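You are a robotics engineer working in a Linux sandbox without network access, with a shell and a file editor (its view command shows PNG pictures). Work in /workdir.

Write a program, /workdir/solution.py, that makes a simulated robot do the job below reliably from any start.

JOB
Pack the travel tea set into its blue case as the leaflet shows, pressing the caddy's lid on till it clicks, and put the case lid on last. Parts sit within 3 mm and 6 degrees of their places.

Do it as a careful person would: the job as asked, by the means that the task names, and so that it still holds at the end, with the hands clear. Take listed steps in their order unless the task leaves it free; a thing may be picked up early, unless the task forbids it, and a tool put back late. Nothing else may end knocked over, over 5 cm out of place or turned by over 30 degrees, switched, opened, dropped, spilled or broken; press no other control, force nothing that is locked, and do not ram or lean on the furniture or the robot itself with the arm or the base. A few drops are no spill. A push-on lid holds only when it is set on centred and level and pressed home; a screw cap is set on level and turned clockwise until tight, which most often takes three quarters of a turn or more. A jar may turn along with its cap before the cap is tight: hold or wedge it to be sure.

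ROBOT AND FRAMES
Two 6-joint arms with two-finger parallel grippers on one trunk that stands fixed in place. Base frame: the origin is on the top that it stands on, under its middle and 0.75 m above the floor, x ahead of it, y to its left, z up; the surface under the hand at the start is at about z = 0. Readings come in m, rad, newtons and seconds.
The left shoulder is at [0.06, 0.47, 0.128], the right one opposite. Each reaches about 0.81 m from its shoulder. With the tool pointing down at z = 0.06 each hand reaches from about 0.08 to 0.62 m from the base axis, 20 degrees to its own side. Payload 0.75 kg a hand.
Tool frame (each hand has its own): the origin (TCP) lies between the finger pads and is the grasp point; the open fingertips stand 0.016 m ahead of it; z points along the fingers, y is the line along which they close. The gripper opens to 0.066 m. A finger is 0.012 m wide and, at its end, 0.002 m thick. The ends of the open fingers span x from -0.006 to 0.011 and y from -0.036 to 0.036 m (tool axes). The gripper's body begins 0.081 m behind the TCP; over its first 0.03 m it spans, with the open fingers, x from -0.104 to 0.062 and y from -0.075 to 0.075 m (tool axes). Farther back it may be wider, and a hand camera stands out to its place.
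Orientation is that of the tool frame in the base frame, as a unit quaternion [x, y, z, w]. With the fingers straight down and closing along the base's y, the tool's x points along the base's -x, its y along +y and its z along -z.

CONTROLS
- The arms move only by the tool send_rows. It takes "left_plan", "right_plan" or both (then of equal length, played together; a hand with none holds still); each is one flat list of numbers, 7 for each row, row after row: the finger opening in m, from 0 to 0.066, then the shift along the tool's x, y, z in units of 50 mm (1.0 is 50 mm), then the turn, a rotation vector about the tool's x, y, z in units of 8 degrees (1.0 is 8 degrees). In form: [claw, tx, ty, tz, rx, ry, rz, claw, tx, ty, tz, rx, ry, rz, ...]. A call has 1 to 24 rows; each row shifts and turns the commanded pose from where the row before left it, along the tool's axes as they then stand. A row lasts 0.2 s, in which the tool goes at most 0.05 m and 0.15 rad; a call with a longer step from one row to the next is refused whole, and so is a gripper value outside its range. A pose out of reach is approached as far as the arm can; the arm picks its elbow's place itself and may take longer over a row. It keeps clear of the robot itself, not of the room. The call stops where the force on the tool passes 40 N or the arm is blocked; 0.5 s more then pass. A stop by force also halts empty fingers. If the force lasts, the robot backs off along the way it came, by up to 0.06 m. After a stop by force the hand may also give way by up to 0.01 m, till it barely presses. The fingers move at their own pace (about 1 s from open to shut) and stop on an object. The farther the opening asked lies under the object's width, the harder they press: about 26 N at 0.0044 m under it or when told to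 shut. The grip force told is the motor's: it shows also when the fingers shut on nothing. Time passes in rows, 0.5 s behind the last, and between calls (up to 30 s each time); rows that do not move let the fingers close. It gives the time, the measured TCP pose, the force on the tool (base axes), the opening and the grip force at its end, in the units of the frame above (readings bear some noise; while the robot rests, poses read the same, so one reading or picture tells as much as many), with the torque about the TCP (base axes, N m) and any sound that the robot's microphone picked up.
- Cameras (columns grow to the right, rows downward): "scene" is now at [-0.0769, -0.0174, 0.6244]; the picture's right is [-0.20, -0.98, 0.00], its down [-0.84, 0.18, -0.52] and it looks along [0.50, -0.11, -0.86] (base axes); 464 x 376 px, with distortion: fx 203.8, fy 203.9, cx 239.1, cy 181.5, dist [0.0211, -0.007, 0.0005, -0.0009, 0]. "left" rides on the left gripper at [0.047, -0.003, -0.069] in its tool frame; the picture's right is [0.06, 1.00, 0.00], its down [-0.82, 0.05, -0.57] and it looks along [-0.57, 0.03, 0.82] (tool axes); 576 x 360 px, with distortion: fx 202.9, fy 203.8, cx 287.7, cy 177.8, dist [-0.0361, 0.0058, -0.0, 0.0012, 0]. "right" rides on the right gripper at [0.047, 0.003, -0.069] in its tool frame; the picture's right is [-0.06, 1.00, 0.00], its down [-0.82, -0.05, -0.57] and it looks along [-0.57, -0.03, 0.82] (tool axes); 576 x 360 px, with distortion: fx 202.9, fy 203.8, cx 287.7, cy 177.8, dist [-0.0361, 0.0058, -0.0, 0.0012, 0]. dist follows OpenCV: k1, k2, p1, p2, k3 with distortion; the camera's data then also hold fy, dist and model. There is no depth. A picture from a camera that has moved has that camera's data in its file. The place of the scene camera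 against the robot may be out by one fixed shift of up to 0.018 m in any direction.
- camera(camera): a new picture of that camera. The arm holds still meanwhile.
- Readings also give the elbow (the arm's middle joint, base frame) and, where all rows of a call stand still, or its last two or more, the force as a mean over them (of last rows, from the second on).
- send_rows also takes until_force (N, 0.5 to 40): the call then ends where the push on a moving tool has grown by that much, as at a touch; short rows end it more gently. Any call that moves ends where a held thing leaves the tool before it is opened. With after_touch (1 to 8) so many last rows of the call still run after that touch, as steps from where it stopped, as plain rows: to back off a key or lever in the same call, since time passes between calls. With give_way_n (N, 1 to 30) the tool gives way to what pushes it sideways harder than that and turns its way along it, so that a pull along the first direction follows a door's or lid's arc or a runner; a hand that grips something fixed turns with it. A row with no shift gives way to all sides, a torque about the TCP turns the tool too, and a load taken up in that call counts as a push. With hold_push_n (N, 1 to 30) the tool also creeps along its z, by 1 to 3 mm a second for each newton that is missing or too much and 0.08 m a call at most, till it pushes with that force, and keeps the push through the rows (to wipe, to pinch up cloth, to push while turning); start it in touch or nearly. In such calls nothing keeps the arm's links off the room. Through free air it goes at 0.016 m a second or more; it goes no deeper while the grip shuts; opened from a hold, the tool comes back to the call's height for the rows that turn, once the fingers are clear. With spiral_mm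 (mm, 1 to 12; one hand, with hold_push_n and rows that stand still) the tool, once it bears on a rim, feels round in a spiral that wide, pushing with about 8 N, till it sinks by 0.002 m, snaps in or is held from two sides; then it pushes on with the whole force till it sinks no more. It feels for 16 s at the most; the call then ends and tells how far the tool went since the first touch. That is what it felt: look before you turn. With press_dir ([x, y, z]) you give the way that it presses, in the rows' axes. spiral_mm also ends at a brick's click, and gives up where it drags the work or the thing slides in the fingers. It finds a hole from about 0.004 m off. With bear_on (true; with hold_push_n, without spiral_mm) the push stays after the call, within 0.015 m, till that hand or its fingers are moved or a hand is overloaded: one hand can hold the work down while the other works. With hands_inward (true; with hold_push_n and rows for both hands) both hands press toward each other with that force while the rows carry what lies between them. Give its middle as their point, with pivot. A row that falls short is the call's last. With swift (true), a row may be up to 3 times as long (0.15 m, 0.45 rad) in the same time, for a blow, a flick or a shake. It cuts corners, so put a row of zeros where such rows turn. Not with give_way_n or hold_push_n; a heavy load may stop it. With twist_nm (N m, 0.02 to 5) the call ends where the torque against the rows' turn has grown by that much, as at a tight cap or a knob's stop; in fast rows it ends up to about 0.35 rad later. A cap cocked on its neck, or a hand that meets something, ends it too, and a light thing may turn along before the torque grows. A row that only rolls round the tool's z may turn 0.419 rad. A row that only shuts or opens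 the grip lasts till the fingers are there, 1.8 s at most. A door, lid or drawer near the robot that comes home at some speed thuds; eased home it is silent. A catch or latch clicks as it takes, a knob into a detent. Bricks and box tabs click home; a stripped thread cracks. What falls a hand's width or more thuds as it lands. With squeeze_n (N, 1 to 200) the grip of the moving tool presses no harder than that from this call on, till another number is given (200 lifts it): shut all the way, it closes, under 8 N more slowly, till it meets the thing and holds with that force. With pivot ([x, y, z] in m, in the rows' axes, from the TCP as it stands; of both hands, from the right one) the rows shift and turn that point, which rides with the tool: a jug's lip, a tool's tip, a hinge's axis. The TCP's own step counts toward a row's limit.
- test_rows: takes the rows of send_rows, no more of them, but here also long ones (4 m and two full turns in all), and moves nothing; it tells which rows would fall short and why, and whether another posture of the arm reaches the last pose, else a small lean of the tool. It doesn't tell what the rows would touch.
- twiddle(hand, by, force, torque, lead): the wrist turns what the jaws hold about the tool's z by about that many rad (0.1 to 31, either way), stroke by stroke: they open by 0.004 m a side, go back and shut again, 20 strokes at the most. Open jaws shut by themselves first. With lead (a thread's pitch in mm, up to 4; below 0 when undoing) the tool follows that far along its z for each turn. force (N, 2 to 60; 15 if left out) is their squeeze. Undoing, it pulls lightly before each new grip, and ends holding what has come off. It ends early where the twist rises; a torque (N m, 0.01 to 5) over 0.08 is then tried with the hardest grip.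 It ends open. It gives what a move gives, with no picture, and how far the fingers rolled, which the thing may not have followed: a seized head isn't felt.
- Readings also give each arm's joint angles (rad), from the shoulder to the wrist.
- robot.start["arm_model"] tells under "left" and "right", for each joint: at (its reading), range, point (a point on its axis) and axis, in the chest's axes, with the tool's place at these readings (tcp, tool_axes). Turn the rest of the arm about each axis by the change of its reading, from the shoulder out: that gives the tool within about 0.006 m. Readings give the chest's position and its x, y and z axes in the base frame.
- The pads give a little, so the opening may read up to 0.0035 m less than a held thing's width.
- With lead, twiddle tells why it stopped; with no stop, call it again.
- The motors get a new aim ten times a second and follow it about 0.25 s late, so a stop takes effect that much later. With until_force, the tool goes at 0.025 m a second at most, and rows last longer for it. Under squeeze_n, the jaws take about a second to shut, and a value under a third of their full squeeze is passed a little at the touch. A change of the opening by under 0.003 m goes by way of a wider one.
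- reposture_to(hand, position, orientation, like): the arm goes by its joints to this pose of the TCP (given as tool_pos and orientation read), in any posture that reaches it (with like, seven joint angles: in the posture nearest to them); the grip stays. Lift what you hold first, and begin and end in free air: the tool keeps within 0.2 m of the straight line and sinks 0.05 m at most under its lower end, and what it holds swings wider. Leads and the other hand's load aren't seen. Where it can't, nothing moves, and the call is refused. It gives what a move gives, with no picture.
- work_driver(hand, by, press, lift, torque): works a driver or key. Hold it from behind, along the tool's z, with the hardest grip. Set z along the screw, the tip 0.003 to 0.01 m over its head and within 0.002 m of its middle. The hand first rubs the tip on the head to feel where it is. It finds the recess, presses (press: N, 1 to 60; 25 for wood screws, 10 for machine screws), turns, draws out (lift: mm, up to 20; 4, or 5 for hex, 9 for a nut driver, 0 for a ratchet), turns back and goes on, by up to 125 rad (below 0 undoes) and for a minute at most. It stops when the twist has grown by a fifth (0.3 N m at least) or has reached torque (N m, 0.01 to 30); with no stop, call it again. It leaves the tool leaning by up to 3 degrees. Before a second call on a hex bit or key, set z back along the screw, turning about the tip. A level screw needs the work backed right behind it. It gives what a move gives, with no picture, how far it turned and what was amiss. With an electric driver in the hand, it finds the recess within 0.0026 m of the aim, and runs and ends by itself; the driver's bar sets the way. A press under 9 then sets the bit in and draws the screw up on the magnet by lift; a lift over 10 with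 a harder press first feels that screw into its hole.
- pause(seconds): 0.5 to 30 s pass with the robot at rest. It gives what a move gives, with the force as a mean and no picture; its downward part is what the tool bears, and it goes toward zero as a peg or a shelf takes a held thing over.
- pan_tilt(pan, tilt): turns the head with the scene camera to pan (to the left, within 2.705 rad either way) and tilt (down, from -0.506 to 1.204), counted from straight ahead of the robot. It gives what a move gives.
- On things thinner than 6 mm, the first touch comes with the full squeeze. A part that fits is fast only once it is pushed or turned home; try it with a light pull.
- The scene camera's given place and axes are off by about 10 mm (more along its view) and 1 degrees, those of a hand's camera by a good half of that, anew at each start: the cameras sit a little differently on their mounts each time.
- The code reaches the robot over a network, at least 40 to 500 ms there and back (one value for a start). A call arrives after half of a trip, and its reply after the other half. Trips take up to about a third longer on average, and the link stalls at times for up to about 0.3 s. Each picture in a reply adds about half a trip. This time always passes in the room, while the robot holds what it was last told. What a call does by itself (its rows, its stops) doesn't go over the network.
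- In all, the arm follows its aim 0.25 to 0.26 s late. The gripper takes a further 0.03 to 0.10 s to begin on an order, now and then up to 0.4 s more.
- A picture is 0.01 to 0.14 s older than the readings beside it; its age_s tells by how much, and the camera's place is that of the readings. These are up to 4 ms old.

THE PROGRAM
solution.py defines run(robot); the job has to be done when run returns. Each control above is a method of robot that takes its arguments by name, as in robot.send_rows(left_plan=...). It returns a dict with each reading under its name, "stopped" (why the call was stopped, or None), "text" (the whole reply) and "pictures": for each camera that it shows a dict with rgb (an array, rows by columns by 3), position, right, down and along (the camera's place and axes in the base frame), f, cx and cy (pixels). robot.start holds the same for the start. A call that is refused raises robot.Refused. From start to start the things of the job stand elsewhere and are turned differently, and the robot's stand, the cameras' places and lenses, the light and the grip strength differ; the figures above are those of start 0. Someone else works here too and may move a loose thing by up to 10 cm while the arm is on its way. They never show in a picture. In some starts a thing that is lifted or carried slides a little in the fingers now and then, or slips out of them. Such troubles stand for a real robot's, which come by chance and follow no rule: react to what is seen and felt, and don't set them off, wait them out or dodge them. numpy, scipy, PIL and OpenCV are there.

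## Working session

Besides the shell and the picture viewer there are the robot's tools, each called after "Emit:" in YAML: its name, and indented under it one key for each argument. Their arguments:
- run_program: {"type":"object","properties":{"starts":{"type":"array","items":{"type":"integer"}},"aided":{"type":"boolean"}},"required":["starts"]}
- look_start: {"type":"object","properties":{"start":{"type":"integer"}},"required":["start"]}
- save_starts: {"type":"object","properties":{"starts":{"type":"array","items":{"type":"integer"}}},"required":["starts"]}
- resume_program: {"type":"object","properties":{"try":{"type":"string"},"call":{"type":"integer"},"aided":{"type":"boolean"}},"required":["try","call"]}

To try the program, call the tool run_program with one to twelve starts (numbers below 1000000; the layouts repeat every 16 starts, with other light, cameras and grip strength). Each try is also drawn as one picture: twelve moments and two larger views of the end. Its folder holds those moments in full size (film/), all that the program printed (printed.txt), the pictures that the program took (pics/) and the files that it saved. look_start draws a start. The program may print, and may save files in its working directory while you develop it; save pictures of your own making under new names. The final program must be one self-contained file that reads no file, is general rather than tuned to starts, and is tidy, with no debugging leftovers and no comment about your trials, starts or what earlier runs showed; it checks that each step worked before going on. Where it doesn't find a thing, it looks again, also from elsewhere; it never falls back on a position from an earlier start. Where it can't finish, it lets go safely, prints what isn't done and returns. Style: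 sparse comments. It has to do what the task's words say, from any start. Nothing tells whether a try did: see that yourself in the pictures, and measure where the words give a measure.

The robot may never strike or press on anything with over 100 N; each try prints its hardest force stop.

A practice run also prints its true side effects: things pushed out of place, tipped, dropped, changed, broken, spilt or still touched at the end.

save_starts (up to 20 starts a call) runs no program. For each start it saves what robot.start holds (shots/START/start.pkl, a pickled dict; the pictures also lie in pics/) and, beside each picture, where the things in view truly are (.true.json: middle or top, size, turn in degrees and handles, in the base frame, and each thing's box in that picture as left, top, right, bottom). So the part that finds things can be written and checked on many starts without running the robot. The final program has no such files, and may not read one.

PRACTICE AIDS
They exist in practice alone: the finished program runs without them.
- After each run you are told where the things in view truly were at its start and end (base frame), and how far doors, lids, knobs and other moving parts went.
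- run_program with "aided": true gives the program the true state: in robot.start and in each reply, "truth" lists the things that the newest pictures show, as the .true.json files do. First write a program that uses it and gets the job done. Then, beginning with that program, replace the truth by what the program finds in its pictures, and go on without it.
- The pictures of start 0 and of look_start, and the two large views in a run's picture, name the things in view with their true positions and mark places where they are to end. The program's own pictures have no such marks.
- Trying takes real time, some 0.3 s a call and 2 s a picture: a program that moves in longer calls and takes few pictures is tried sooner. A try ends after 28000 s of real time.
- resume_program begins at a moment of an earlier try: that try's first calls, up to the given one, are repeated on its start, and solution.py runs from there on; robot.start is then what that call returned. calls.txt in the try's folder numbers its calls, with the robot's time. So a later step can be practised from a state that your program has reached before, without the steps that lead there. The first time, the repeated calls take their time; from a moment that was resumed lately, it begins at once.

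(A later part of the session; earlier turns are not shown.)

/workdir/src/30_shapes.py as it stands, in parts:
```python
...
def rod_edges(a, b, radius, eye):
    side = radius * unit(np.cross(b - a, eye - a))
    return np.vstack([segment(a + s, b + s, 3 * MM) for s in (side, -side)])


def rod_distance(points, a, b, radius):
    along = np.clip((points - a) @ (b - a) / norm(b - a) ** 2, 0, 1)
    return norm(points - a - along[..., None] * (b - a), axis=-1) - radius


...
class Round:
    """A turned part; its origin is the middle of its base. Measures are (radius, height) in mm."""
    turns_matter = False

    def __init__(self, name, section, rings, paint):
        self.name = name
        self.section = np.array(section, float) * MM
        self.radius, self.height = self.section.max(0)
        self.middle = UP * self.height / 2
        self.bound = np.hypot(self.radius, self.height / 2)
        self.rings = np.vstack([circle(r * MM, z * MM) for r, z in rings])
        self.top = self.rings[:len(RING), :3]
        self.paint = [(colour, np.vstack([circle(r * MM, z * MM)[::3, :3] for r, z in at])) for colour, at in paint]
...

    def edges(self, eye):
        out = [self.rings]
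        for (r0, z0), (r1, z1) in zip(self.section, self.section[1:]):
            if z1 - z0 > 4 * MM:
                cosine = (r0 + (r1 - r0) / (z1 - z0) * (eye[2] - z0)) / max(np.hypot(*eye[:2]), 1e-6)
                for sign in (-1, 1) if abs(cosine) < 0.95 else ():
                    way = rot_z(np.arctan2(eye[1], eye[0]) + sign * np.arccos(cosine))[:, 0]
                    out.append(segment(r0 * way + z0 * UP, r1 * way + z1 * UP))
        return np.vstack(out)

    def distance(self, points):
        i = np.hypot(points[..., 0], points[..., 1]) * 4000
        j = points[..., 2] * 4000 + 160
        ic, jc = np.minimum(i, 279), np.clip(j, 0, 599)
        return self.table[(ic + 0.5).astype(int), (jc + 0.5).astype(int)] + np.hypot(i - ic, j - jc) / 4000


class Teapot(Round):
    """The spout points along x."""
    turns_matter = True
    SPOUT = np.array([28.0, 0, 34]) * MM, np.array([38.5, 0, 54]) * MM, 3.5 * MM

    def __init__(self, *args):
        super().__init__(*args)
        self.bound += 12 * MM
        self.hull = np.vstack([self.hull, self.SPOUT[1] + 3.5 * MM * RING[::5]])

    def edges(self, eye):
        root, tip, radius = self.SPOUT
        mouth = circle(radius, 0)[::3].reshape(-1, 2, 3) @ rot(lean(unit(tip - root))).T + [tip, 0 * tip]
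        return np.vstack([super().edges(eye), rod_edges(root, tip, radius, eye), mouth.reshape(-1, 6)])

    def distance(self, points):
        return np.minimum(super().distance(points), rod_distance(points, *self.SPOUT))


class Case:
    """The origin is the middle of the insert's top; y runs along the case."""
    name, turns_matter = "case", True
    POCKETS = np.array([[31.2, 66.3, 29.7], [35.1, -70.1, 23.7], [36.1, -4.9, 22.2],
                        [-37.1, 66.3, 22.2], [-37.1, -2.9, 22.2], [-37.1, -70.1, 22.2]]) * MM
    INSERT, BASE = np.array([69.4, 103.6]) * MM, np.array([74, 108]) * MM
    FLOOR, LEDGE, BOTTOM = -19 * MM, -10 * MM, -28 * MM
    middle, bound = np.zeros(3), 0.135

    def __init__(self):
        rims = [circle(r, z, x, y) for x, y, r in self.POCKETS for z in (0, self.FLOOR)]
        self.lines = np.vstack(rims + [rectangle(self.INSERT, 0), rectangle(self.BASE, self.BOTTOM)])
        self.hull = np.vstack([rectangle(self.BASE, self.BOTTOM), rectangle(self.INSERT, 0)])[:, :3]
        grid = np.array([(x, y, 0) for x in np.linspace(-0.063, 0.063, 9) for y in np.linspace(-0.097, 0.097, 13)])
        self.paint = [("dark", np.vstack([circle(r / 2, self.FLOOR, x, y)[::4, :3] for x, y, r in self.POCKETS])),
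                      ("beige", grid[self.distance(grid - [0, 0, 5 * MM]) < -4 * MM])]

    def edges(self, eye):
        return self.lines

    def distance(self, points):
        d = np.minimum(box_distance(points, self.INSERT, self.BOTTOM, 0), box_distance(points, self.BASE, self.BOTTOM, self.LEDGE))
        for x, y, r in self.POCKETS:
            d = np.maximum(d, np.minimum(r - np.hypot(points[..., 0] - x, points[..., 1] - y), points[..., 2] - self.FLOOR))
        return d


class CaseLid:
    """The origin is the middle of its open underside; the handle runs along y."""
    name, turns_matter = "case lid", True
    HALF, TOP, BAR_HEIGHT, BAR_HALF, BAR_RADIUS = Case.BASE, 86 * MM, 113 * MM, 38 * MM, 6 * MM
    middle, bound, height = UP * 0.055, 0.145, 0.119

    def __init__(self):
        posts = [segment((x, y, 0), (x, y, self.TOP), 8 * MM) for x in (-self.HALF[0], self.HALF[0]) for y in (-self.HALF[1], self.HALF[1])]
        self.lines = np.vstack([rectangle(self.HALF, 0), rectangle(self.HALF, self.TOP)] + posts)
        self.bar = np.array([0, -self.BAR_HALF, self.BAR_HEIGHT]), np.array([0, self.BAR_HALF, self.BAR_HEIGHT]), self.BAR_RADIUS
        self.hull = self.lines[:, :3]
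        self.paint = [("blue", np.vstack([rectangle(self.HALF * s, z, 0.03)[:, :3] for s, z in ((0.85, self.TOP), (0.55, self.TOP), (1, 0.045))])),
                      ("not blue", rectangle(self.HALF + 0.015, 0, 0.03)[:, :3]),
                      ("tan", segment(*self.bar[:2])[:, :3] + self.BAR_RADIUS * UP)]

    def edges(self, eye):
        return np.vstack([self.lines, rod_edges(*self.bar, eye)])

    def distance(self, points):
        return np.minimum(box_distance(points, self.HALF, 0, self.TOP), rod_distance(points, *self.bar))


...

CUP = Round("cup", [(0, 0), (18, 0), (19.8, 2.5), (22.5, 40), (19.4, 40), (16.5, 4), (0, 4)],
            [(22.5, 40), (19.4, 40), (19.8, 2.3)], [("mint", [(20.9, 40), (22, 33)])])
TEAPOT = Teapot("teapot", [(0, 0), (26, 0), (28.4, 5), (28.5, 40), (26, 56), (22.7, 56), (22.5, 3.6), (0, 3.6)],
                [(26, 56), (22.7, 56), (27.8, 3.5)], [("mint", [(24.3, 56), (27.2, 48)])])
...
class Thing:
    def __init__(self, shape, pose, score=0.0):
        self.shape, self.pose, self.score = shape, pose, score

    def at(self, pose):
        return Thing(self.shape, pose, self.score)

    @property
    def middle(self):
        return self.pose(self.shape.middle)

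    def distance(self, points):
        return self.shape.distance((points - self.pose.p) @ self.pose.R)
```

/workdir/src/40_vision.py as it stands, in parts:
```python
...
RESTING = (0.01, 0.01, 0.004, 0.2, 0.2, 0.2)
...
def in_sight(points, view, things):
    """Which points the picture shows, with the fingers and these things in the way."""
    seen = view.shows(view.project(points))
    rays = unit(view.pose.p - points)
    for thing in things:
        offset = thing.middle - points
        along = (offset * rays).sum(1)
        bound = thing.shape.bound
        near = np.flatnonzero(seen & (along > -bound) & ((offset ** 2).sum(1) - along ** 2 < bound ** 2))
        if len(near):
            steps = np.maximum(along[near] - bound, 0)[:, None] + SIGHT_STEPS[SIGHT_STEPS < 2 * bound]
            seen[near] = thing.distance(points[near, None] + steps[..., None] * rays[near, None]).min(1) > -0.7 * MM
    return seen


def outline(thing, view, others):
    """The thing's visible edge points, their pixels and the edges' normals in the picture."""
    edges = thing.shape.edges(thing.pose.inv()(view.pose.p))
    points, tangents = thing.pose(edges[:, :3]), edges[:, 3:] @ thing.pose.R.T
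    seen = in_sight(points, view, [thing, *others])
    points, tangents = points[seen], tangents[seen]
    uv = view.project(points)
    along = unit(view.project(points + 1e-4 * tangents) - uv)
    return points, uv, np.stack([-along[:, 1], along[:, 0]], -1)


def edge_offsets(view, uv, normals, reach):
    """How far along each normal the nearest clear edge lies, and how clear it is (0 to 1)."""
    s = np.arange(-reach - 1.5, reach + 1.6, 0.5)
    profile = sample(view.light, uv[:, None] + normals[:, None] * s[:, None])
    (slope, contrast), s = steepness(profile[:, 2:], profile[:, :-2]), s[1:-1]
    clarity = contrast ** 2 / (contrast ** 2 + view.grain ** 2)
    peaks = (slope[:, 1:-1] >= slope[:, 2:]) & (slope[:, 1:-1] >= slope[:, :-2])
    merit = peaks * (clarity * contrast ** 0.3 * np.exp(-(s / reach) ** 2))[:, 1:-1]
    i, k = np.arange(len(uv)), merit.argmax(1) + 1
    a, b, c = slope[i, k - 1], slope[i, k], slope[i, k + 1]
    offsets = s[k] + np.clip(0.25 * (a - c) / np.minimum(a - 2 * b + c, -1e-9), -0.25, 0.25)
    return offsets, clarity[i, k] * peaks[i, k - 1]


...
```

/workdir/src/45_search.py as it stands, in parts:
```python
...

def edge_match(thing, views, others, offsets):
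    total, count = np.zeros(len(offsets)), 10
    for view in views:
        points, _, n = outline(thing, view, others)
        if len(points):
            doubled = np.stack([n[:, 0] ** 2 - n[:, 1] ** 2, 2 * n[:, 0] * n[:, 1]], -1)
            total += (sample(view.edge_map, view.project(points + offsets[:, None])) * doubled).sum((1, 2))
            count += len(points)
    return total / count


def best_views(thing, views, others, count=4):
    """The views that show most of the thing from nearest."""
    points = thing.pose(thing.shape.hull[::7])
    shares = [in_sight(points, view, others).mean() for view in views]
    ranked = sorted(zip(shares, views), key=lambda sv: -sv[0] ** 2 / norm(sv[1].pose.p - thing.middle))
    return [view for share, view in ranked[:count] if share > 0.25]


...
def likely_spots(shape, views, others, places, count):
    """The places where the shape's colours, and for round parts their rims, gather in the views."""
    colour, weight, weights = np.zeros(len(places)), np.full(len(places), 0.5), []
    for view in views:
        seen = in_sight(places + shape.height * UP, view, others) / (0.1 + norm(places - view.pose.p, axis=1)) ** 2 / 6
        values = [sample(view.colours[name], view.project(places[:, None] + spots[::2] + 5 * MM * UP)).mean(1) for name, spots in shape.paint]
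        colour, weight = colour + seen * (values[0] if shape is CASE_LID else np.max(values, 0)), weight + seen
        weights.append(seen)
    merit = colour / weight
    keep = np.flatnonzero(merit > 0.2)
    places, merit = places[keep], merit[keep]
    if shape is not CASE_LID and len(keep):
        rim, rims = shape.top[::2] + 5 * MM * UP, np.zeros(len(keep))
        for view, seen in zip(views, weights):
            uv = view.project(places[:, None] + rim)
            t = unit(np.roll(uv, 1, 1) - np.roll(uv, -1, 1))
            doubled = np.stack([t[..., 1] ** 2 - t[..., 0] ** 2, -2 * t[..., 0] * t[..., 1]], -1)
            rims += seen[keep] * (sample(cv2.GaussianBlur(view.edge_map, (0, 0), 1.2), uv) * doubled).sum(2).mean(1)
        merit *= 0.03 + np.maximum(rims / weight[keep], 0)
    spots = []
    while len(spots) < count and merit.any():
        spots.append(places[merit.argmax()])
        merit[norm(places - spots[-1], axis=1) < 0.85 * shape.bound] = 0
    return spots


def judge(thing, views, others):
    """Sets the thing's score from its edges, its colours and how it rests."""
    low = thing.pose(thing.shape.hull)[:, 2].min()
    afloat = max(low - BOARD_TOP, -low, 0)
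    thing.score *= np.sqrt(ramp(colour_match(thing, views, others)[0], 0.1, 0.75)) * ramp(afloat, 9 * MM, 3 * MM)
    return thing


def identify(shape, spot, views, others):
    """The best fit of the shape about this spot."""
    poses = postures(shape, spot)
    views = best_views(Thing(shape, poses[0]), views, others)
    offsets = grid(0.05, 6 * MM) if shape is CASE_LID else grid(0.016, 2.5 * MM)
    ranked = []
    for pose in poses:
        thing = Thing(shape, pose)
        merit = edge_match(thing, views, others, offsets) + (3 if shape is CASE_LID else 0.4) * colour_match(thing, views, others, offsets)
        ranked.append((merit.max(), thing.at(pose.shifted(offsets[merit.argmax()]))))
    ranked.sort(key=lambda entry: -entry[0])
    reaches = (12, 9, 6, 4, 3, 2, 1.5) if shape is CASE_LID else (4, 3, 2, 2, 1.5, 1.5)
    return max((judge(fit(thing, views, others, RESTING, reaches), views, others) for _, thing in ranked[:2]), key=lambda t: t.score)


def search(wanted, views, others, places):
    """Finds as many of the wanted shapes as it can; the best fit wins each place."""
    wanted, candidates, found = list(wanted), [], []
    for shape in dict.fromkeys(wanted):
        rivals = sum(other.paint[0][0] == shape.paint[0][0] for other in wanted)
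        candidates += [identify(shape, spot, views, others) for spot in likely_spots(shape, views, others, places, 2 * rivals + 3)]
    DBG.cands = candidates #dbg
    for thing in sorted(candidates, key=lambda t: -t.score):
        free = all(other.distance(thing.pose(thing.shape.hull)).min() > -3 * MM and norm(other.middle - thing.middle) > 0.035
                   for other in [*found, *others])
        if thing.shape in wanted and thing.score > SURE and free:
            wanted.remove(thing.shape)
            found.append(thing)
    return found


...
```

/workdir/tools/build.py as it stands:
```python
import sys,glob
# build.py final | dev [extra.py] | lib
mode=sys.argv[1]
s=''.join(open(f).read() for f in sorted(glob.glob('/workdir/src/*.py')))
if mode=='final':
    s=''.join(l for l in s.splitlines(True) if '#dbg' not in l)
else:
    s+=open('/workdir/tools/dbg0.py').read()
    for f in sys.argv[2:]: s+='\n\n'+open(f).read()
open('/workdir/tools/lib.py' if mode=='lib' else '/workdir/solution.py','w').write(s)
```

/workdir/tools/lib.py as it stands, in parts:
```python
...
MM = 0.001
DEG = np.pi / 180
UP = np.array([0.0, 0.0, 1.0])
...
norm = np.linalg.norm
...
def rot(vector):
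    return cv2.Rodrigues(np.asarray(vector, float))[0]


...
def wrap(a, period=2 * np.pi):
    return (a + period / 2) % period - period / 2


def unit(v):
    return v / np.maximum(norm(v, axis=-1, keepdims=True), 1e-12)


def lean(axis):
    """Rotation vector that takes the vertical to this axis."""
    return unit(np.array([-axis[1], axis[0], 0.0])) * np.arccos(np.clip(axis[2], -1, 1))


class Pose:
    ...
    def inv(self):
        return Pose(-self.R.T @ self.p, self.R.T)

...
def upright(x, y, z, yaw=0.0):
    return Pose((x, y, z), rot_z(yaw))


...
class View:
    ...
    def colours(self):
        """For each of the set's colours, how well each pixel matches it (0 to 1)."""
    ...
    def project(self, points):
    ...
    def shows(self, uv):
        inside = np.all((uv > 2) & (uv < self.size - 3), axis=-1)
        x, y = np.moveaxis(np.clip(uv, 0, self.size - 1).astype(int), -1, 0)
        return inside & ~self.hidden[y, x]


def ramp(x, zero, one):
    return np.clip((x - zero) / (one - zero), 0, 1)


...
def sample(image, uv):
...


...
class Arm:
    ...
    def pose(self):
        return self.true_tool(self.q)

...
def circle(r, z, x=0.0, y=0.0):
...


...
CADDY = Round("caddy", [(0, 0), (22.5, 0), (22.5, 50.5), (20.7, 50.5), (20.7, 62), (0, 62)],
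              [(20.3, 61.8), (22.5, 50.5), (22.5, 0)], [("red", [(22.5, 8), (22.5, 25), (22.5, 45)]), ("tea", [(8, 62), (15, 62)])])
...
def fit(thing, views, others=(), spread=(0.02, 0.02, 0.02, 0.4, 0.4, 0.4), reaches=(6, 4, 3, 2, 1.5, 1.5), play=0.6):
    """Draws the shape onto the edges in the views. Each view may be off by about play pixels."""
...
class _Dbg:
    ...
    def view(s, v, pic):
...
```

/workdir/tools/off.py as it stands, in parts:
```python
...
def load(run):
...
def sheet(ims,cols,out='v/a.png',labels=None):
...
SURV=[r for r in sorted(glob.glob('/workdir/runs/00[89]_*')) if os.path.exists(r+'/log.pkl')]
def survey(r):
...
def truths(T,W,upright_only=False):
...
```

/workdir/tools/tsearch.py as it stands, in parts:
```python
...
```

```bash
cd /workdir && python3 - <<'E'
p='/workdir/src/40_vision.py';s=open(p).read()
s=s.replace('''    return offsets, clarity[i, k] * peaks[i, k - 1]
''','''    facing = (sample(view.edge_map, uv + normals * offsets[:, None]) * doubled(normals)).sum(1)
    return offsets, clarity[i, k] * peaks[i, k - 1] * ramp(facing / (0.01 + clarity[i, k]), 0.0, 0.4)
''').replace('''def edge_offsets''','''def doubled(n):
    return np.stack([n[..., 0] ** 2 - n[..., 1] ** 2, 2 * n[..., 0] * n[..., 1]], -1)


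def edge_offsets''')
open(p,'w').write(s)
p='/workdir/src/45_search.py';s=open(p).read()
s=s.replace('''            doubled = np.stack([n[:, 0] ** 2 - n[:, 1] ** 2, 2 * n[:, 0] * n[:, 1]], -1)
''','').replace("* doubled).sum((1, 2))","* doubled(n)).sum((1, 2))")
s=s.replace('''            t = unit(np.roll(uv, 1, 1) - np.roll(uv, -1, 1))
            doubled = np.stack([t[..., 1] ** 2 - t[..., 0] ** 2, -2 * t[..., 0] * t[..., 1]], -1)
            rims += seen[keep] * (sample(cv2.GaussianBlur(view.edge_map, (0, 0), 1.2), uv) * doubled).sum(2).mean(1)''','''            along = unit(np.roll(uv, 1, 1) - np.roll(uv, -1, 1))
            rims -= seen[keep] * (sample(cv2.GaussianBlur(view.edge_map, (0, 0), 1.2), uv) * doubled(along)).sum(2).mean(1)''')
open(p,'w').write(s)
E
export OMP_NUM_THREADS=1 OPENBLAS_NUM_THREADS=1; (python3 tools/tsearch.py 0 > /tmp/o0 2>&1 & sleep 2; python3 tools/tsearch.py 1 > /tmp/o1 2>&1; wait); cat /tmp/o0 /tmp/o1 | cut -c1-200 | sed 's/cupc://g' | paste - - | sed 's/  */ /g' | cut -c1-215
```

```text
_start17 4+25s 0.61/1/0 0.59/1/0 0.48/1/0 0.59/1/1 teap:0.54/1/1 strn:0.48/1/0 teal:0.54/0/1 cadd:0.45/1/0 casl:0.69/1/0 cadl:0.42/1/3 	 FP [(0.2, 'cup', [385.0, 216.0]), (0.2, 'cup', [385.0, 214.0])]
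_start51 5+24s 0.63/0/1 0.56/1/0 0.56/0/0 0.55/2/0 teap:0.44/2/0 strn:0.42/2/3 teal:0.44/1/-1 cadd:0.54/1/1 casl:0.59/0/0 cadl:0.49/0/2 	 FP [(0.25, 'cup', [429.0, 216.0]), (0.23, 'cup', [416.0, 222.0])]
start105 4+23s 0.51/1/-1 0.47/1/1 0.58/0/0 0.60/1/0 teap:0.45/1/0 strn:0.38/1/1 teal:0.44/1/1 cadd:0.46/2/0 casl:0.73/1/0 cadl:0.38/1/3 	 FP [(0.32, 'strainer', [501.0, -82.0]), (0.25, 'strainer', [488.0, 123.0])]
start156 5+25s 0.63/0/1 0.52/1/-0 0.46/2/0 0.52/0/0 teap:0.32/2/2 strn:0.39/1/1 teal:0.50/1/-0 cadd:0.45/2/1 casl:0.65/1/0 cadl:0.48/1/5 	 FP [(0.2, 'cup', [451.0, 161.0]), (0.19, 'cup', [346.0, 257.0])]
start190 4+30s 0.60/0/2 0.59/1/0 0.67/0/0 0.61/1/-0 teap:0.45/2/1 strn:0.42/1/1 teal:0.55/0/1 cadd:0.54/0/1 casl:0.62/0/0 cadl:0.47/1/4 	 FP [(0.28, 'strainer', [494.0, 116.0]), (0.22, 'cup', [141.0, 119.0])]
_start36 6+28s 0.48/0/1 0.55/1/1 0.63/1/0 0.49/1/2 teap:0.43/1/0 strn:0.44/1/0 teal:0.48/1/-1 cadd:0.47/2/1 casl:0.59/0/0 cadl:0.36/2/6 	 FP [(0.35, 'strainer', [501.0, -91.0]), (0.23, 'strainer', [496.0, -38.0])]
_start34 5+24s 0.60/0/1 0.37/1/0 0.51/0/0 0.64/1/1 teap:0.48/1/1 strn:0.42/0/2 teal:0.51/1/0 cadd:0.46/1/0 casl:0.69/1/0 cadl:0.52/1/2 	 FP [(0.26, 'strainer', [223.0, 291.0]), (0.2, 'teapot lid', [390.0, 216.0])]
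_start70 4+24s 0.64/1/0 0.57/1/0 0.53/1/0 0.55/0/1 teap:0.47/1/0 strn:0.42/1/2 teal:0.53/1/0 cadd:0.48/2/1 casl:0.64/0/0 cadl:0.54/0/3 	 FP [(0.33, 'strainer', [490.0, -140.0]), (0.22, 'cup', [378.0, 157.0])]
start139 4+21s 0.60/1/1 0.46/1/3 0.65/1/0 0.55/1/1 teap:0.54/1/0 strn:0.44/1/1 teal:0.55/0/-0 cadd:0.50/3/1 casl:0.73/1/0 cadl:0.42/2/-0 	 FP [(0.26, 'strainer', [494.0, -36.0]), (0.25, 'cup', [263.0, 228.0])]
start173 4+21s 0.55/1/1 0.57/0/0 0.44/1/1 0.53/1/0 teap:0.45/1/0 strn:0.44/1/1 teal:0.42/1/1 cadd:0.47/1/0 casl:0.66/1/1 cadl:0.54/1/3 	 FP [(0.2, 'strainer', [493.0, 118.0]), (0.2, 'cup', [396.0, 212.0])]
start207 5+29s 0.62/1/0 0.58/0/1 0.58/1/0 0.57/1/0 teap:0.43/1/0 strn:0.36/1/2 teal:0.46/1/0 cadd:0.46/8/19 casl:0.66/0/0 cadl:0.54/1/3 	 FP [(0.22, 'cup', [415.0, 240.0]), (0.2, 'teapot lid', [455.0, 242.0])]
_start88 6+28s 0.46/0/1 0.62/1/-0 0.59/0/0 0.60/1/-0 teap:0.49/1/1 strn:0.46/1/0 teal:0.53/1/0 cadd:0.40/1/1 casl:0.64/1/0 cadl:0.41/1/5 	 FP [(0.39, 'strainer', [502.0, -40.0]), (0.23, 'teapot lid', [414.0, 278.0])
```

```bash
cd /workdir && python3 - <<'E'
import json,glob,numpy as np
P={'green tea cup':'cup','green travel teapot':'POT','steel tea strainer':'str','green teapot lid':'plid','red tea caddy':'CAD','gold caddy lid':'gold','blue case lid':'LID'}
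for s in range(16):
    T={}
    for f in glob.glob(f'shots/{s}/pics/*.true.json'):
        for t in json.load(open(f))['things']: T[(t['name'],tuple(t['centre']))]=t
    T=list(T.values());y0=[t for t in T if t['name']=='tea set case'][0]['centre'][1]
    if s==0: print([(t['name'],t['centre'],t['size']) for t in T if t['name'] not in P and 'bead' not in t['name']])
    print(s,y0,' '.join('%s(%d,%d%s%s)'%(P[t['name']],t['centre'][0]*1000,t['centre'][1]*1000,',t%d'%t['tilt'] if t['tilt']>1 else '',',y%d'%t['yaw'] if P[t['name']].isupper() else '') for t in sorted(T,key=lambda t:t['name']) if t['name'] in P))
E
```

```text
[('tea set case', [0.35, -0.04, 0.023], [0.216, 0.148, 0.028]), ('tea set work board', [0.3, -0.07, 0.005], [0.64, 0.29, 0.009]), ('tea set leaflet', [0.552, -0.06, 0.133], [0.42, 0.193, 0.265])]
0 -0.04 LID(255,-351,y149) gold(212,-78) cup(225,119) cup(95,165) cup(162,27) cup(378,290) plid(300,205) POT(385,198,y-90) CAD(413,-193,y172) str(385,125)
1 -0.04 LID(285,-322,y67) gold(129,-105) cup(189,195) cup(374,282) cup(139,119,t18) cup(166,28) plid(306,119) POT(385,198,y-90) CAD(224,-143,y120) str(385,125)
2 -0.04 LID(300,-280,y0) gold(105,153) cup(164,33) cup(145,-218,t26) cup(165,-127) cup(300,125) plid(216,175) POT(385,216,y-176) CAD(227,62,y105) str(385,125)
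3 -0.04 LID(212,-301,y-16) gold(220,31) cup(259,193) cup(204,101) cup(140,-31,t19) cup(345,335) plid(137,213,t15) POT(422,208,y-14) CAD(312,125,y-2) str(385,125)
4 -0.04 LID(256,-358,y121) gold(83,-92) cup(315,119) cup(215,125) cup(223,24) cup(278,182) plid(138,155,t15) POT(398,239,y2) CAD(202,-108,y-74) str(378,157)
5 0.01 LID(214,-191,y0) gold(125,-60) cup(269,261) cup(268,188) cup(166,119) cup(136,255,t15) plid(141,35,t17) POT(385,248,y-90) CAD(407,-191,y-128) str(385,175)
6 -0.09 LID(314,-414,y60) gold(235,-186) cup(223,-3) cup(170,75) cup(65,-79) cup(267,76) plid(56,146) POT(385,148,y-90) CAD(132,-53,t14,y-159) str(307,163)
7 -0.04 LID(312,-311,y-36) gold(132,142) cup(284,200) cup(134,-175,t15) cup(214,101) cup(110,225) plid(142,-3,t18) POT(400,211,y57) CAD(233,-91,y-61) str(375,114)
8 0.01 LID(298,-269,y112) gold(223,13) cup(346,329) cup(144,55,t26) cup(215,95) cup(140,-45,t19) plid(281,184) POT(385,248,y-90) CAD(103,197,t90,y-98) str(385,175)
9 -0.04 LID(317,-302,y-79) gold(141,-38,t15) cup(143,214,t22) cup(101,-113) cup(217,-70) cup(266,128) plid(300,205) POT(385,198,y-90) CAD(128,100,y-103) str(385,125)
10 -0.09 LID(291,-420,y-173) gold(118,-31) cup(157,164) cup(201,85) cup(89,-131) cup(290,101) plid(220,-10) POT(377,207,t17,y-84) CAD(128,79,y-71) str(385,75)
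11 0.01 LID(311,-312,y-30) gold(142,-109,t15) cup(125,-15) cup(127,239) cup(200,-13) cup(364,334) plid(141,92,t17) POT(251,223,y159) CAD(346,-144,y127) str(401,191)
12 -0.04 LID(316,-357,y163) gold(234,-103) cup(230,195) cup(141,49,t20) cup(137,133,t16) cup(359,111) plid(350,258,t22) POT(456,208,t14,y162) CAD(358,-205,y-13) str(86,-95)
13 -0.04 LID(295,-372,y43) gold(262,127) cup(215,205) cup(167,126) cup(109,-85) cup(99,81) plid(104,204) POT(385,198,y-90) CAD(219,-121,y176) str(189,23)
14 -0.04 LID(270,-304,y147) gold(215,-120) cup(285,198) cup(215,125) cup(228,-48) cup(134,33,t15) plid(126,124) POT(380,222,y-102) CAD(93,-127,y-74) str(387,113)
15 -0.04 LID(256,-301,y0) gold(158,-120) cup(126,33) cup(176,138) cup(215,45) cup(298,106) plid(300,205) POT(412,215,y-110) CAD(215,-40,y-90) str(385,125)
```

```bash
cd /workdir && cat > /tmp/t9.py <<'E'
import sys;sys.path.insert(0,'/workdir/tools')
from off import *
ims=[]
for r,k in(('009_start156',0),('009_start156',1),('009_start139',0),('008_start34',0)):
    d,A,V,case,W=survey('runs/'+r);ims.append(cv2.resize(np.clip(V[k].rgb[:270,100:]*1.25,0,255).astype(np.uint8),None,fx=1.6,fy=1.6,interpolation=cv2.INTER_CUBIC))
sheet(ims,2)
E
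python3 /tmp/t9.py
```

```text
(no output)
```

View /workdir/v/a.png

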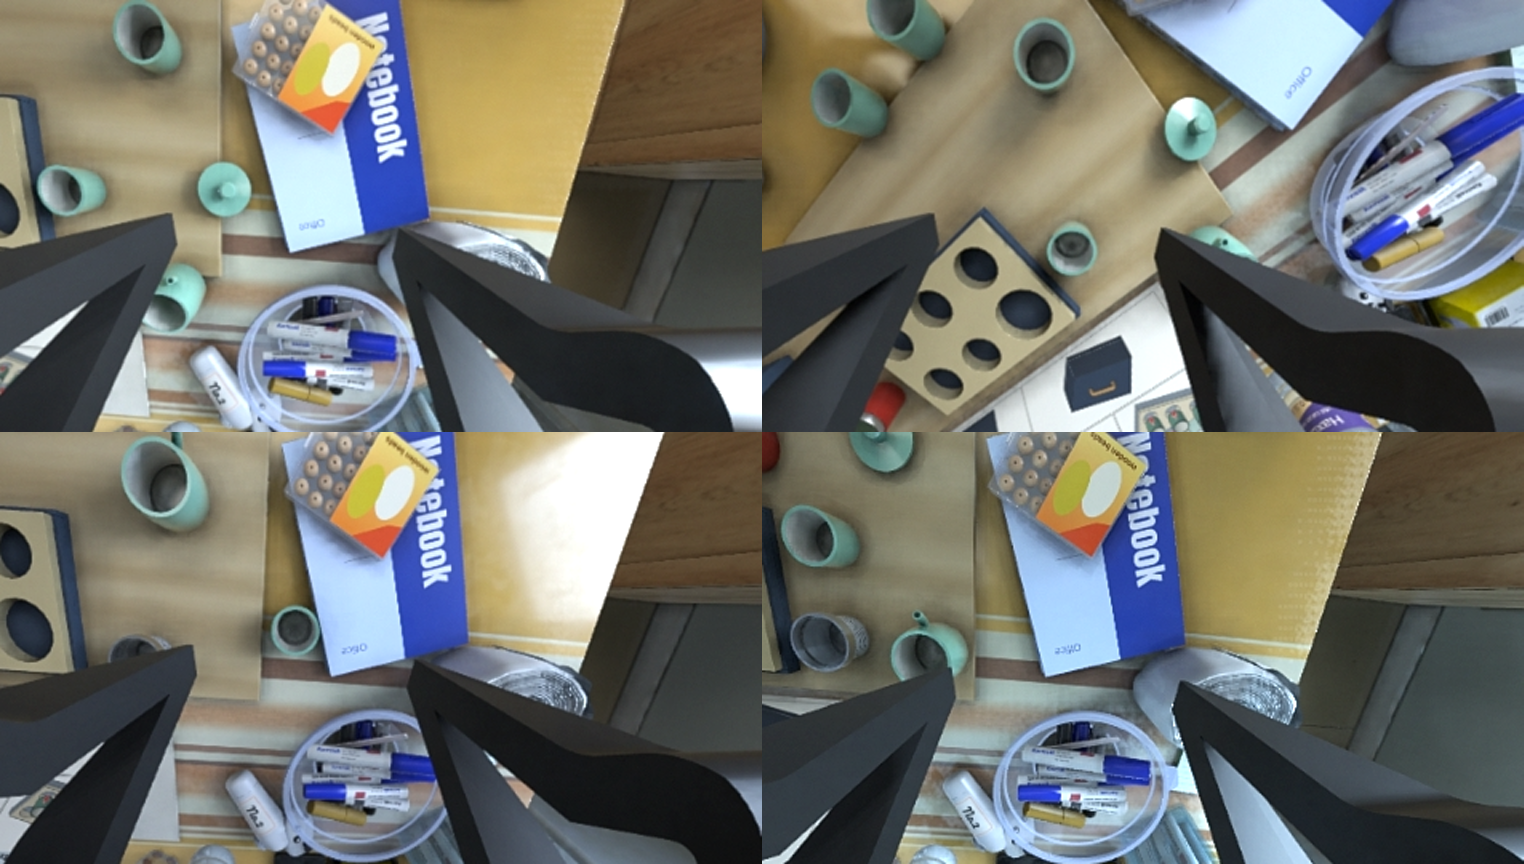

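```bash
cd /workdir && cat > /tmp/t9.py <<'E'
import sys;sys.path.insert(0,'/workdir/tools')
from off import *
ims=[]
for r in SURV[:12:2]:
    d,A,V,case,W=survey(r)
    for h in A:
        vs=[v for v in V if v.arm.name==h];v=vs[0]
        im=np.percentile([x.rgb for x in vs],70,axis=0);im=np.clip(im*1.8,0,255).astype(np.uint8);S=4
        im=cv2.resize(im,None,fx=S,fy=S,interpolation=cv2.INTER_CUBIC);row=[]
        for side in(-1,1):
            P=np.array([(x,side*(33+y),z) for x in(-6,6) for y,z in((0,16),(2,16),(0,6),(0,-4))])*MM
            uv=(v.project(v.tool(P))+.5)*S-.5
            for u in uv: cv2.circle(im,tuple(u.round().astype(int)),2,(255,0,255),-1)
            row.append(cv2.getRectSubPix(im,(170,230),tuple(map(float,uv[[0,4]].mean(0)+[side*25,35]))))
        ims.append(np.hstack(row))
sheet(ims,4)
E
python3 /tmp/t9.py
```

```text
(no output)
```

View /workdir/v/a.png

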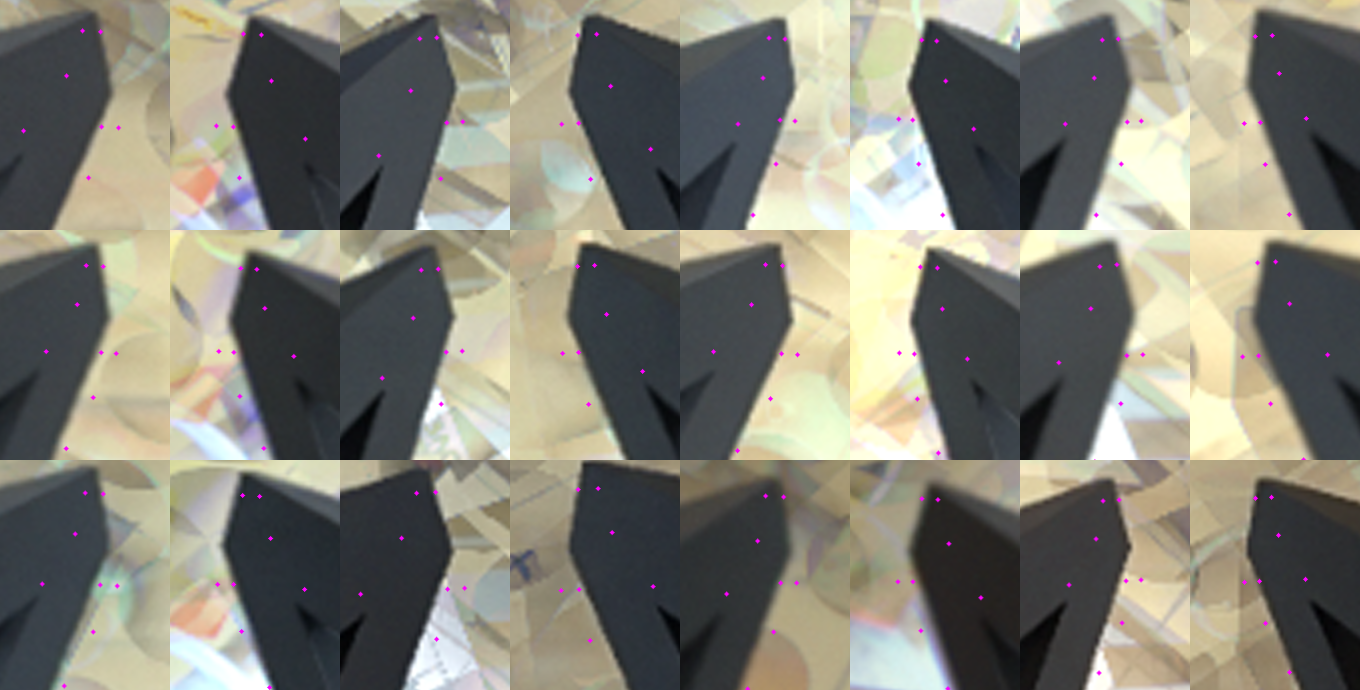

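```bash
cd /workdir && cat > /tmp/t9.py <<'E'
import sys;sys.path.insert(0,'/workdir/tools')
from off import *
c=[];s=[]
for r in SURV:
    d,A,V,case,W=survey(r);T=truths(d['start']['truth'],W);t=[o for o in T if o.shape is CADDY][0]
    for v in V:
        if t.tilt<1 and v.shows(v.project(t.middle)):
            e=t.pose.inv()(v.pose.p)-[0,0,.03];c.append((-e[1]/norm(e)**2*(abs(e[0])<-e[1]*.6),t,v))
        P=case.pose(np.array([-.074,0,-.014]))
        if v.shows(v.project(P)): e=v.pose.p-P;s.append((-e[0]/norm(e)**2,case,v))
        P=case.pose(np.array([0,-.108,-.014]))
        if v.shows(v.project(P)): e=v.pose.p-P;s.append((-e[1]/norm(e)**2,None,(case,v)))
out=[]
for _,t,v in sorted(c,key=lambda a:-a[0])[:3]:
    a,z=np.meshgrid(np.radians(np.arange(-180,0,.4)),np.arange(62,0,-.25));t=fit(t,[v],spread=(.002,.002,.001,.01,.01,.001))
    im=sample(v.rgb,v.project(t.pose(np.stack([22.5*np.cos(a),22.5*np.sin(a),z],-1)*MM)));im=np.clip(im*1.5,0,255).astype(np.uint8);im[8::40,::4]=255;im[::4,::75]=255;out.append(im)
for _,t,v in sorted(s,key=lambda a:-a[0])[:3]:
    y,z=np.meshgrid(np.arange(-45,45,.2),np.arange(10,-52,-.25))
    if t is None: t,v=v;P=np.stack([y,0*y-108,z],-1)
    else: P=np.stack([0*y-74,y,z],-1)
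    t=fit(t,[v]);print((t.pose.inv()(v.pose.p)*1000).round())
    im=sample(v.rgb,v.project(t.pose(P*MM)));im=np.clip(im*2.2,0,255).astype(np.uint8);im[::40,::4]=255;out.append(im)
sheet(out,3)
E
python3 /tmp/t9.py
```

```text
[-132.   -4.  181.]
[-133.   10.  187.]
[-129.   -9.  183.]
```

View /workdir/v/a.png

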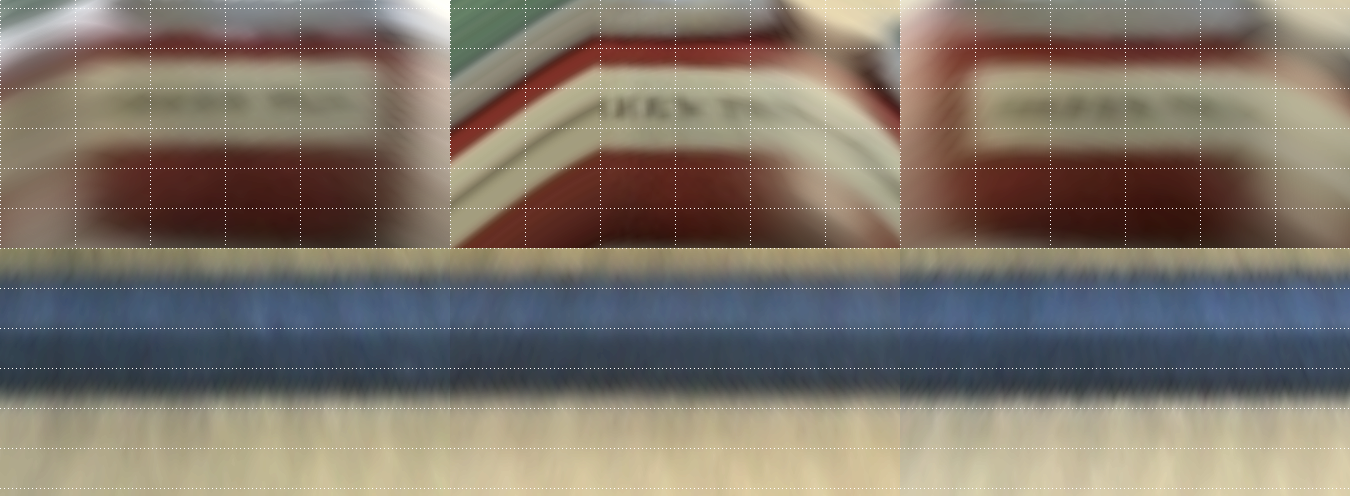

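```bash
cd /workdir && python3 - <<'E'
p='/workdir/src/30_shapes.py';s=open(p).read()
s=s.replace("-19 * MM, -10 * MM, -28 * MM","-19 * MM, -11 * MM, -28 * MM")
s=s.replace('''    turns_matter = False

''','''
''').replace('''    turns_matter = True
''','').replace('name, turns_matter = "case", True','name = "case"').replace('name, turns_matter = "case lid", True','name = "case lid"')
s=s.replace('''    def edges(self, eye):
        root, tip, radius = self.SPOUT
        mouth = circle(radius, 0)[::3].reshape(-1, 2, 3) @ rot(lean(unit(tip - root))).T + [tip, 0 * tip]
        return np.vstack([super().edges(eye), rod_edges(root, tip, radius, eye), mouth.reshape(-1, 6)])
''','''    def spout_edges(self, eye):
        root, tip, radius = self.SPOUT
        mouth = circle(radius, 0)[::3].reshape(-1, 2, 3) @ rot(lean(unit(tip - root))).T + [tip, 0 * tip]
        return np.vstack([rod_edges(root, tip, radius, eye), mouth.reshape(-1, 6)])

    def edges(self, eye):
        return np.vstack([super().edges(eye), self.spout_edges(eye)])
''')
s=s.replace('''CUP = Round(''','''class Post:
    """A part of the robot's own body."""

    def __init__(self, a, b, radius):
        self.rod = np.array(a, float), np.array(b, float), radius
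        self.middle, self.bound = (self.rod[0] + b) / 2, norm(self.rod[0] - b) / 2 + radius

    def distance(self, points):
        return rod_distance(points, *self.rod)


class Group:
    """The case with what is packed in it; the members' poses are in the case's frame."""
    name, middle, bound, hull = "case", np.zeros(3), 0.15, Case().hull

    def __init__(self, members):
        self.members = members
        self.paint = [(colour, m.pose(spots)) for m in members for colour, spots in m.shape.paint]

    def edges(self, eye):
        parts = [(m.pose, m.shape.edges(m.pose.inv()(eye))) for m in self.members]
        return np.vstack([np.c_[pose(e[:, :3]), e[:, 3:] @ pose.R.T] for pose, e in parts])

    def distance(self, points):
        return np.min([m.distance(points) for m in self.members], 0)


CUP = Round(''')
s=s.replace('''    def distance(self, points):
        return self.shape.distance((points - self.pose.p) @ self.pose.R)
''','''    @property
    def hull(self):
        return self.pose(self.shape.hull)

    def distance(self, points):
        return self.shape.distance((points - self.pose.p) @ self.pose.R)


def pieces(things):
    """The things, with groups taken apart."""
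    return [piece for t in things
            for piece in ([m.at(t.pose @ m.pose) for m in t.shape.members] if isinstance(t.shape, Group) else [t])]
''')
s=s.replace('''        self.shape, self.pose, self.score = shape, pose, score
''','''        self.shape, self.pose, self.score = shape, pose, score
        self.support, self.covariance = 0.0, None
''')
open(p,'w').write(s)

p='/workdir/src/40_vision.py';s=open(p).read()
s=s.replace("    for thing in things:\n        offset","    for thing in pieces(things):\n        offset")
s=s.replace('''def outline(thing, view, others):
    """The thing's visible edge points, their pixels and the edges' normals in the picture."""
    edges = thing.shape.edges(thing.pose.inv()(view.pose.p))''','''def outline(thing, view, others, lines=None):
    """The thing's visible edge points, their pixels and the edges' normals in the picture."""
    edges = (lines or thing.shape.edges)(thing.pose.inv()(view.pose.p))''')
open(p,'w').write(s)

p='/workdir/src/45_search.py';s=open(p).read()
s=s.replace("def edge_match(thing, views, others, offsets):","def edge_match(thing, views, others, offsets=np.zeros((1, 3)), lines=None):").replace("points, _, n = outline(thing, view, others)","points, _, n = outline(thing, view, others, lines)")
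s=s.replace("thing.pose(thing.shape.hull[::7])","thing.hull[::7]").replace("thing.pose(thing.shape.hull)","thing.hull")
s=s.replace('''    ranked.sort(key=lambda entry: -entry[0])
''','''    chosen = {max(ranked[:2], key=lambda entry: entry[0])[1], *(t for _, t in sorted(ranked, key=lambda entry: -entry[0])[:2])}
''').replace("for _, thing in ranked[:2]), key","for thing in chosen), key")
s=s.replace('''def search(wanted''','''def spun(thing, angle):
    return thing.at(thing.pose @ upright(0, 0, 0, angle))


def find_spout(pot, views, others):
    views, turns = best_views(pot, views, others, 5), np.arange(0, 360, 5) * DEG
    merit = [edge_match(spun(pot, a), views, others, lines=TEAPOT.spout_edges)[0] for a in turns]
    return fit(spun(pot, turns[np.argmax(merit)]), views, others, RESTING, (2, 1.5, 1.5)), max(merit)


def find_label(caddy, views, others):
    """Turns the caddy's x axis to its label. Also gives the range of turns that fit as well."""
    turns = np.arange(0, 360, 2) * DEG
    ways = np.stack([np.cos(turns), np.sin(turns), 0 * turns], -1)
    evidence, weight = np.zeros(len(turns)), np.full(len(turns), 0.3)
    for view in views:
        for height in (29 * MM, 41 * MM):
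            points = caddy.pose(ways * CADDY.radius + height * UP)
            rays = view.pose.p - points
            facing = (unit(rays) * (ways @ caddy.pose.R.T)).sum(1)
            w = in_sight(points, view, others) * ramp(facing, 0.15, 0.6) * 0.3 / norm(rays, axis=1)
            evidence, weight = evidence + w * (1 - 2 * sample(view.colours["red"], view.project(points))), weight + w
    merit = np.where(np.abs(wrap(turns[:, None] - turns)) < 57 * DEG, 1, -1) @ (evidence / weight)
    good = turns[merit > merit.max() - 4]
    best = np.angle(np.exp(1j * good).sum())
    return spun(caddy, best), 2 * np.abs(wrap(good - best)).max()


def search(wanted''')
open(p,'w').write(s)
E
cat > /tmp/t9.py <<'E'
import sys;sys.path.insert(0,'/workdir/tools')
from off import *
for r in SURV:
    d,A,V,case,W=survey(r);T=truths(d['start']['truth'],W);s=r[-8:];t0=time.time()
    for t in T:
        oth=[o for o in T if o is not t]+[case]
        if t.shape is TEAPOT:
            f,m=find_spout(identify(TEAPOT,t.middle,V,oth),V,oth);s+=' pot %.1f m%.2f s%.2f'%(wrap(f.pose.yaw-t.pose.yaw)/DEG,m,f.score)
        if t.shape is CADDY:
            f,m=find_label(identify(CADDY,t.middle,V,oth),V,oth);s+=' caddy %.1f range %.0f tilt %.0f'%(wrap(f.pose.yaw-t.pose.yaw+np.pi/2)/DEG,m/DEG,f.pose.tilt/DEG)
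    print(s,'%.1fs'%(time.time()-t0))
E
python3 /tmp/t9.py
```

```text
_start17 pot -0.9 m0.14 s0.52 caddy 0.2 range 12 tilt 0 1.5s
_start34 pot 2.2 m0.18 s0.51 caddy -0.8 range 12 tilt 0 1.4s
_start51 pot -1.8 m0.14 s0.44 caddy 6.9 range 30 tilt 1 1.4s
_start70 pot -1.2 m0.15 s0.48 caddy -9.8 range 10 tilt 15 1.4s
start105 pot -1.1 m0.11 s0.47 caddy 2.4 range 16 tilt 0 1.6s
start139 pot 1.1 m0.14 s0.60 caddy 4.2 range 10 tilt 1 2.1s
start156 pot 1.7 m0.15 s0.35 caddy 42.2 range 98 tilt 1 2.3s
start173 pot -1.3 m0.14 s0.48 caddy -1.2 range 10 tilt 1 1.9s
start190 pot -2.6 m0.10 s0.47 caddy 2.7 range 18 tilt 1 1.5s
start207 pot -0.6 m0.15 s0.47 caddy -0.9 range 10 tilt 0 1.8s
_start36 pot -0.6 m0.09 s0.44 caddy 1.4 range 14 tilt 1 1.7s
_start88 pot -0.8 m0.13 s0.51 caddy -18.2 range 48 tilt 91 1.7s
```

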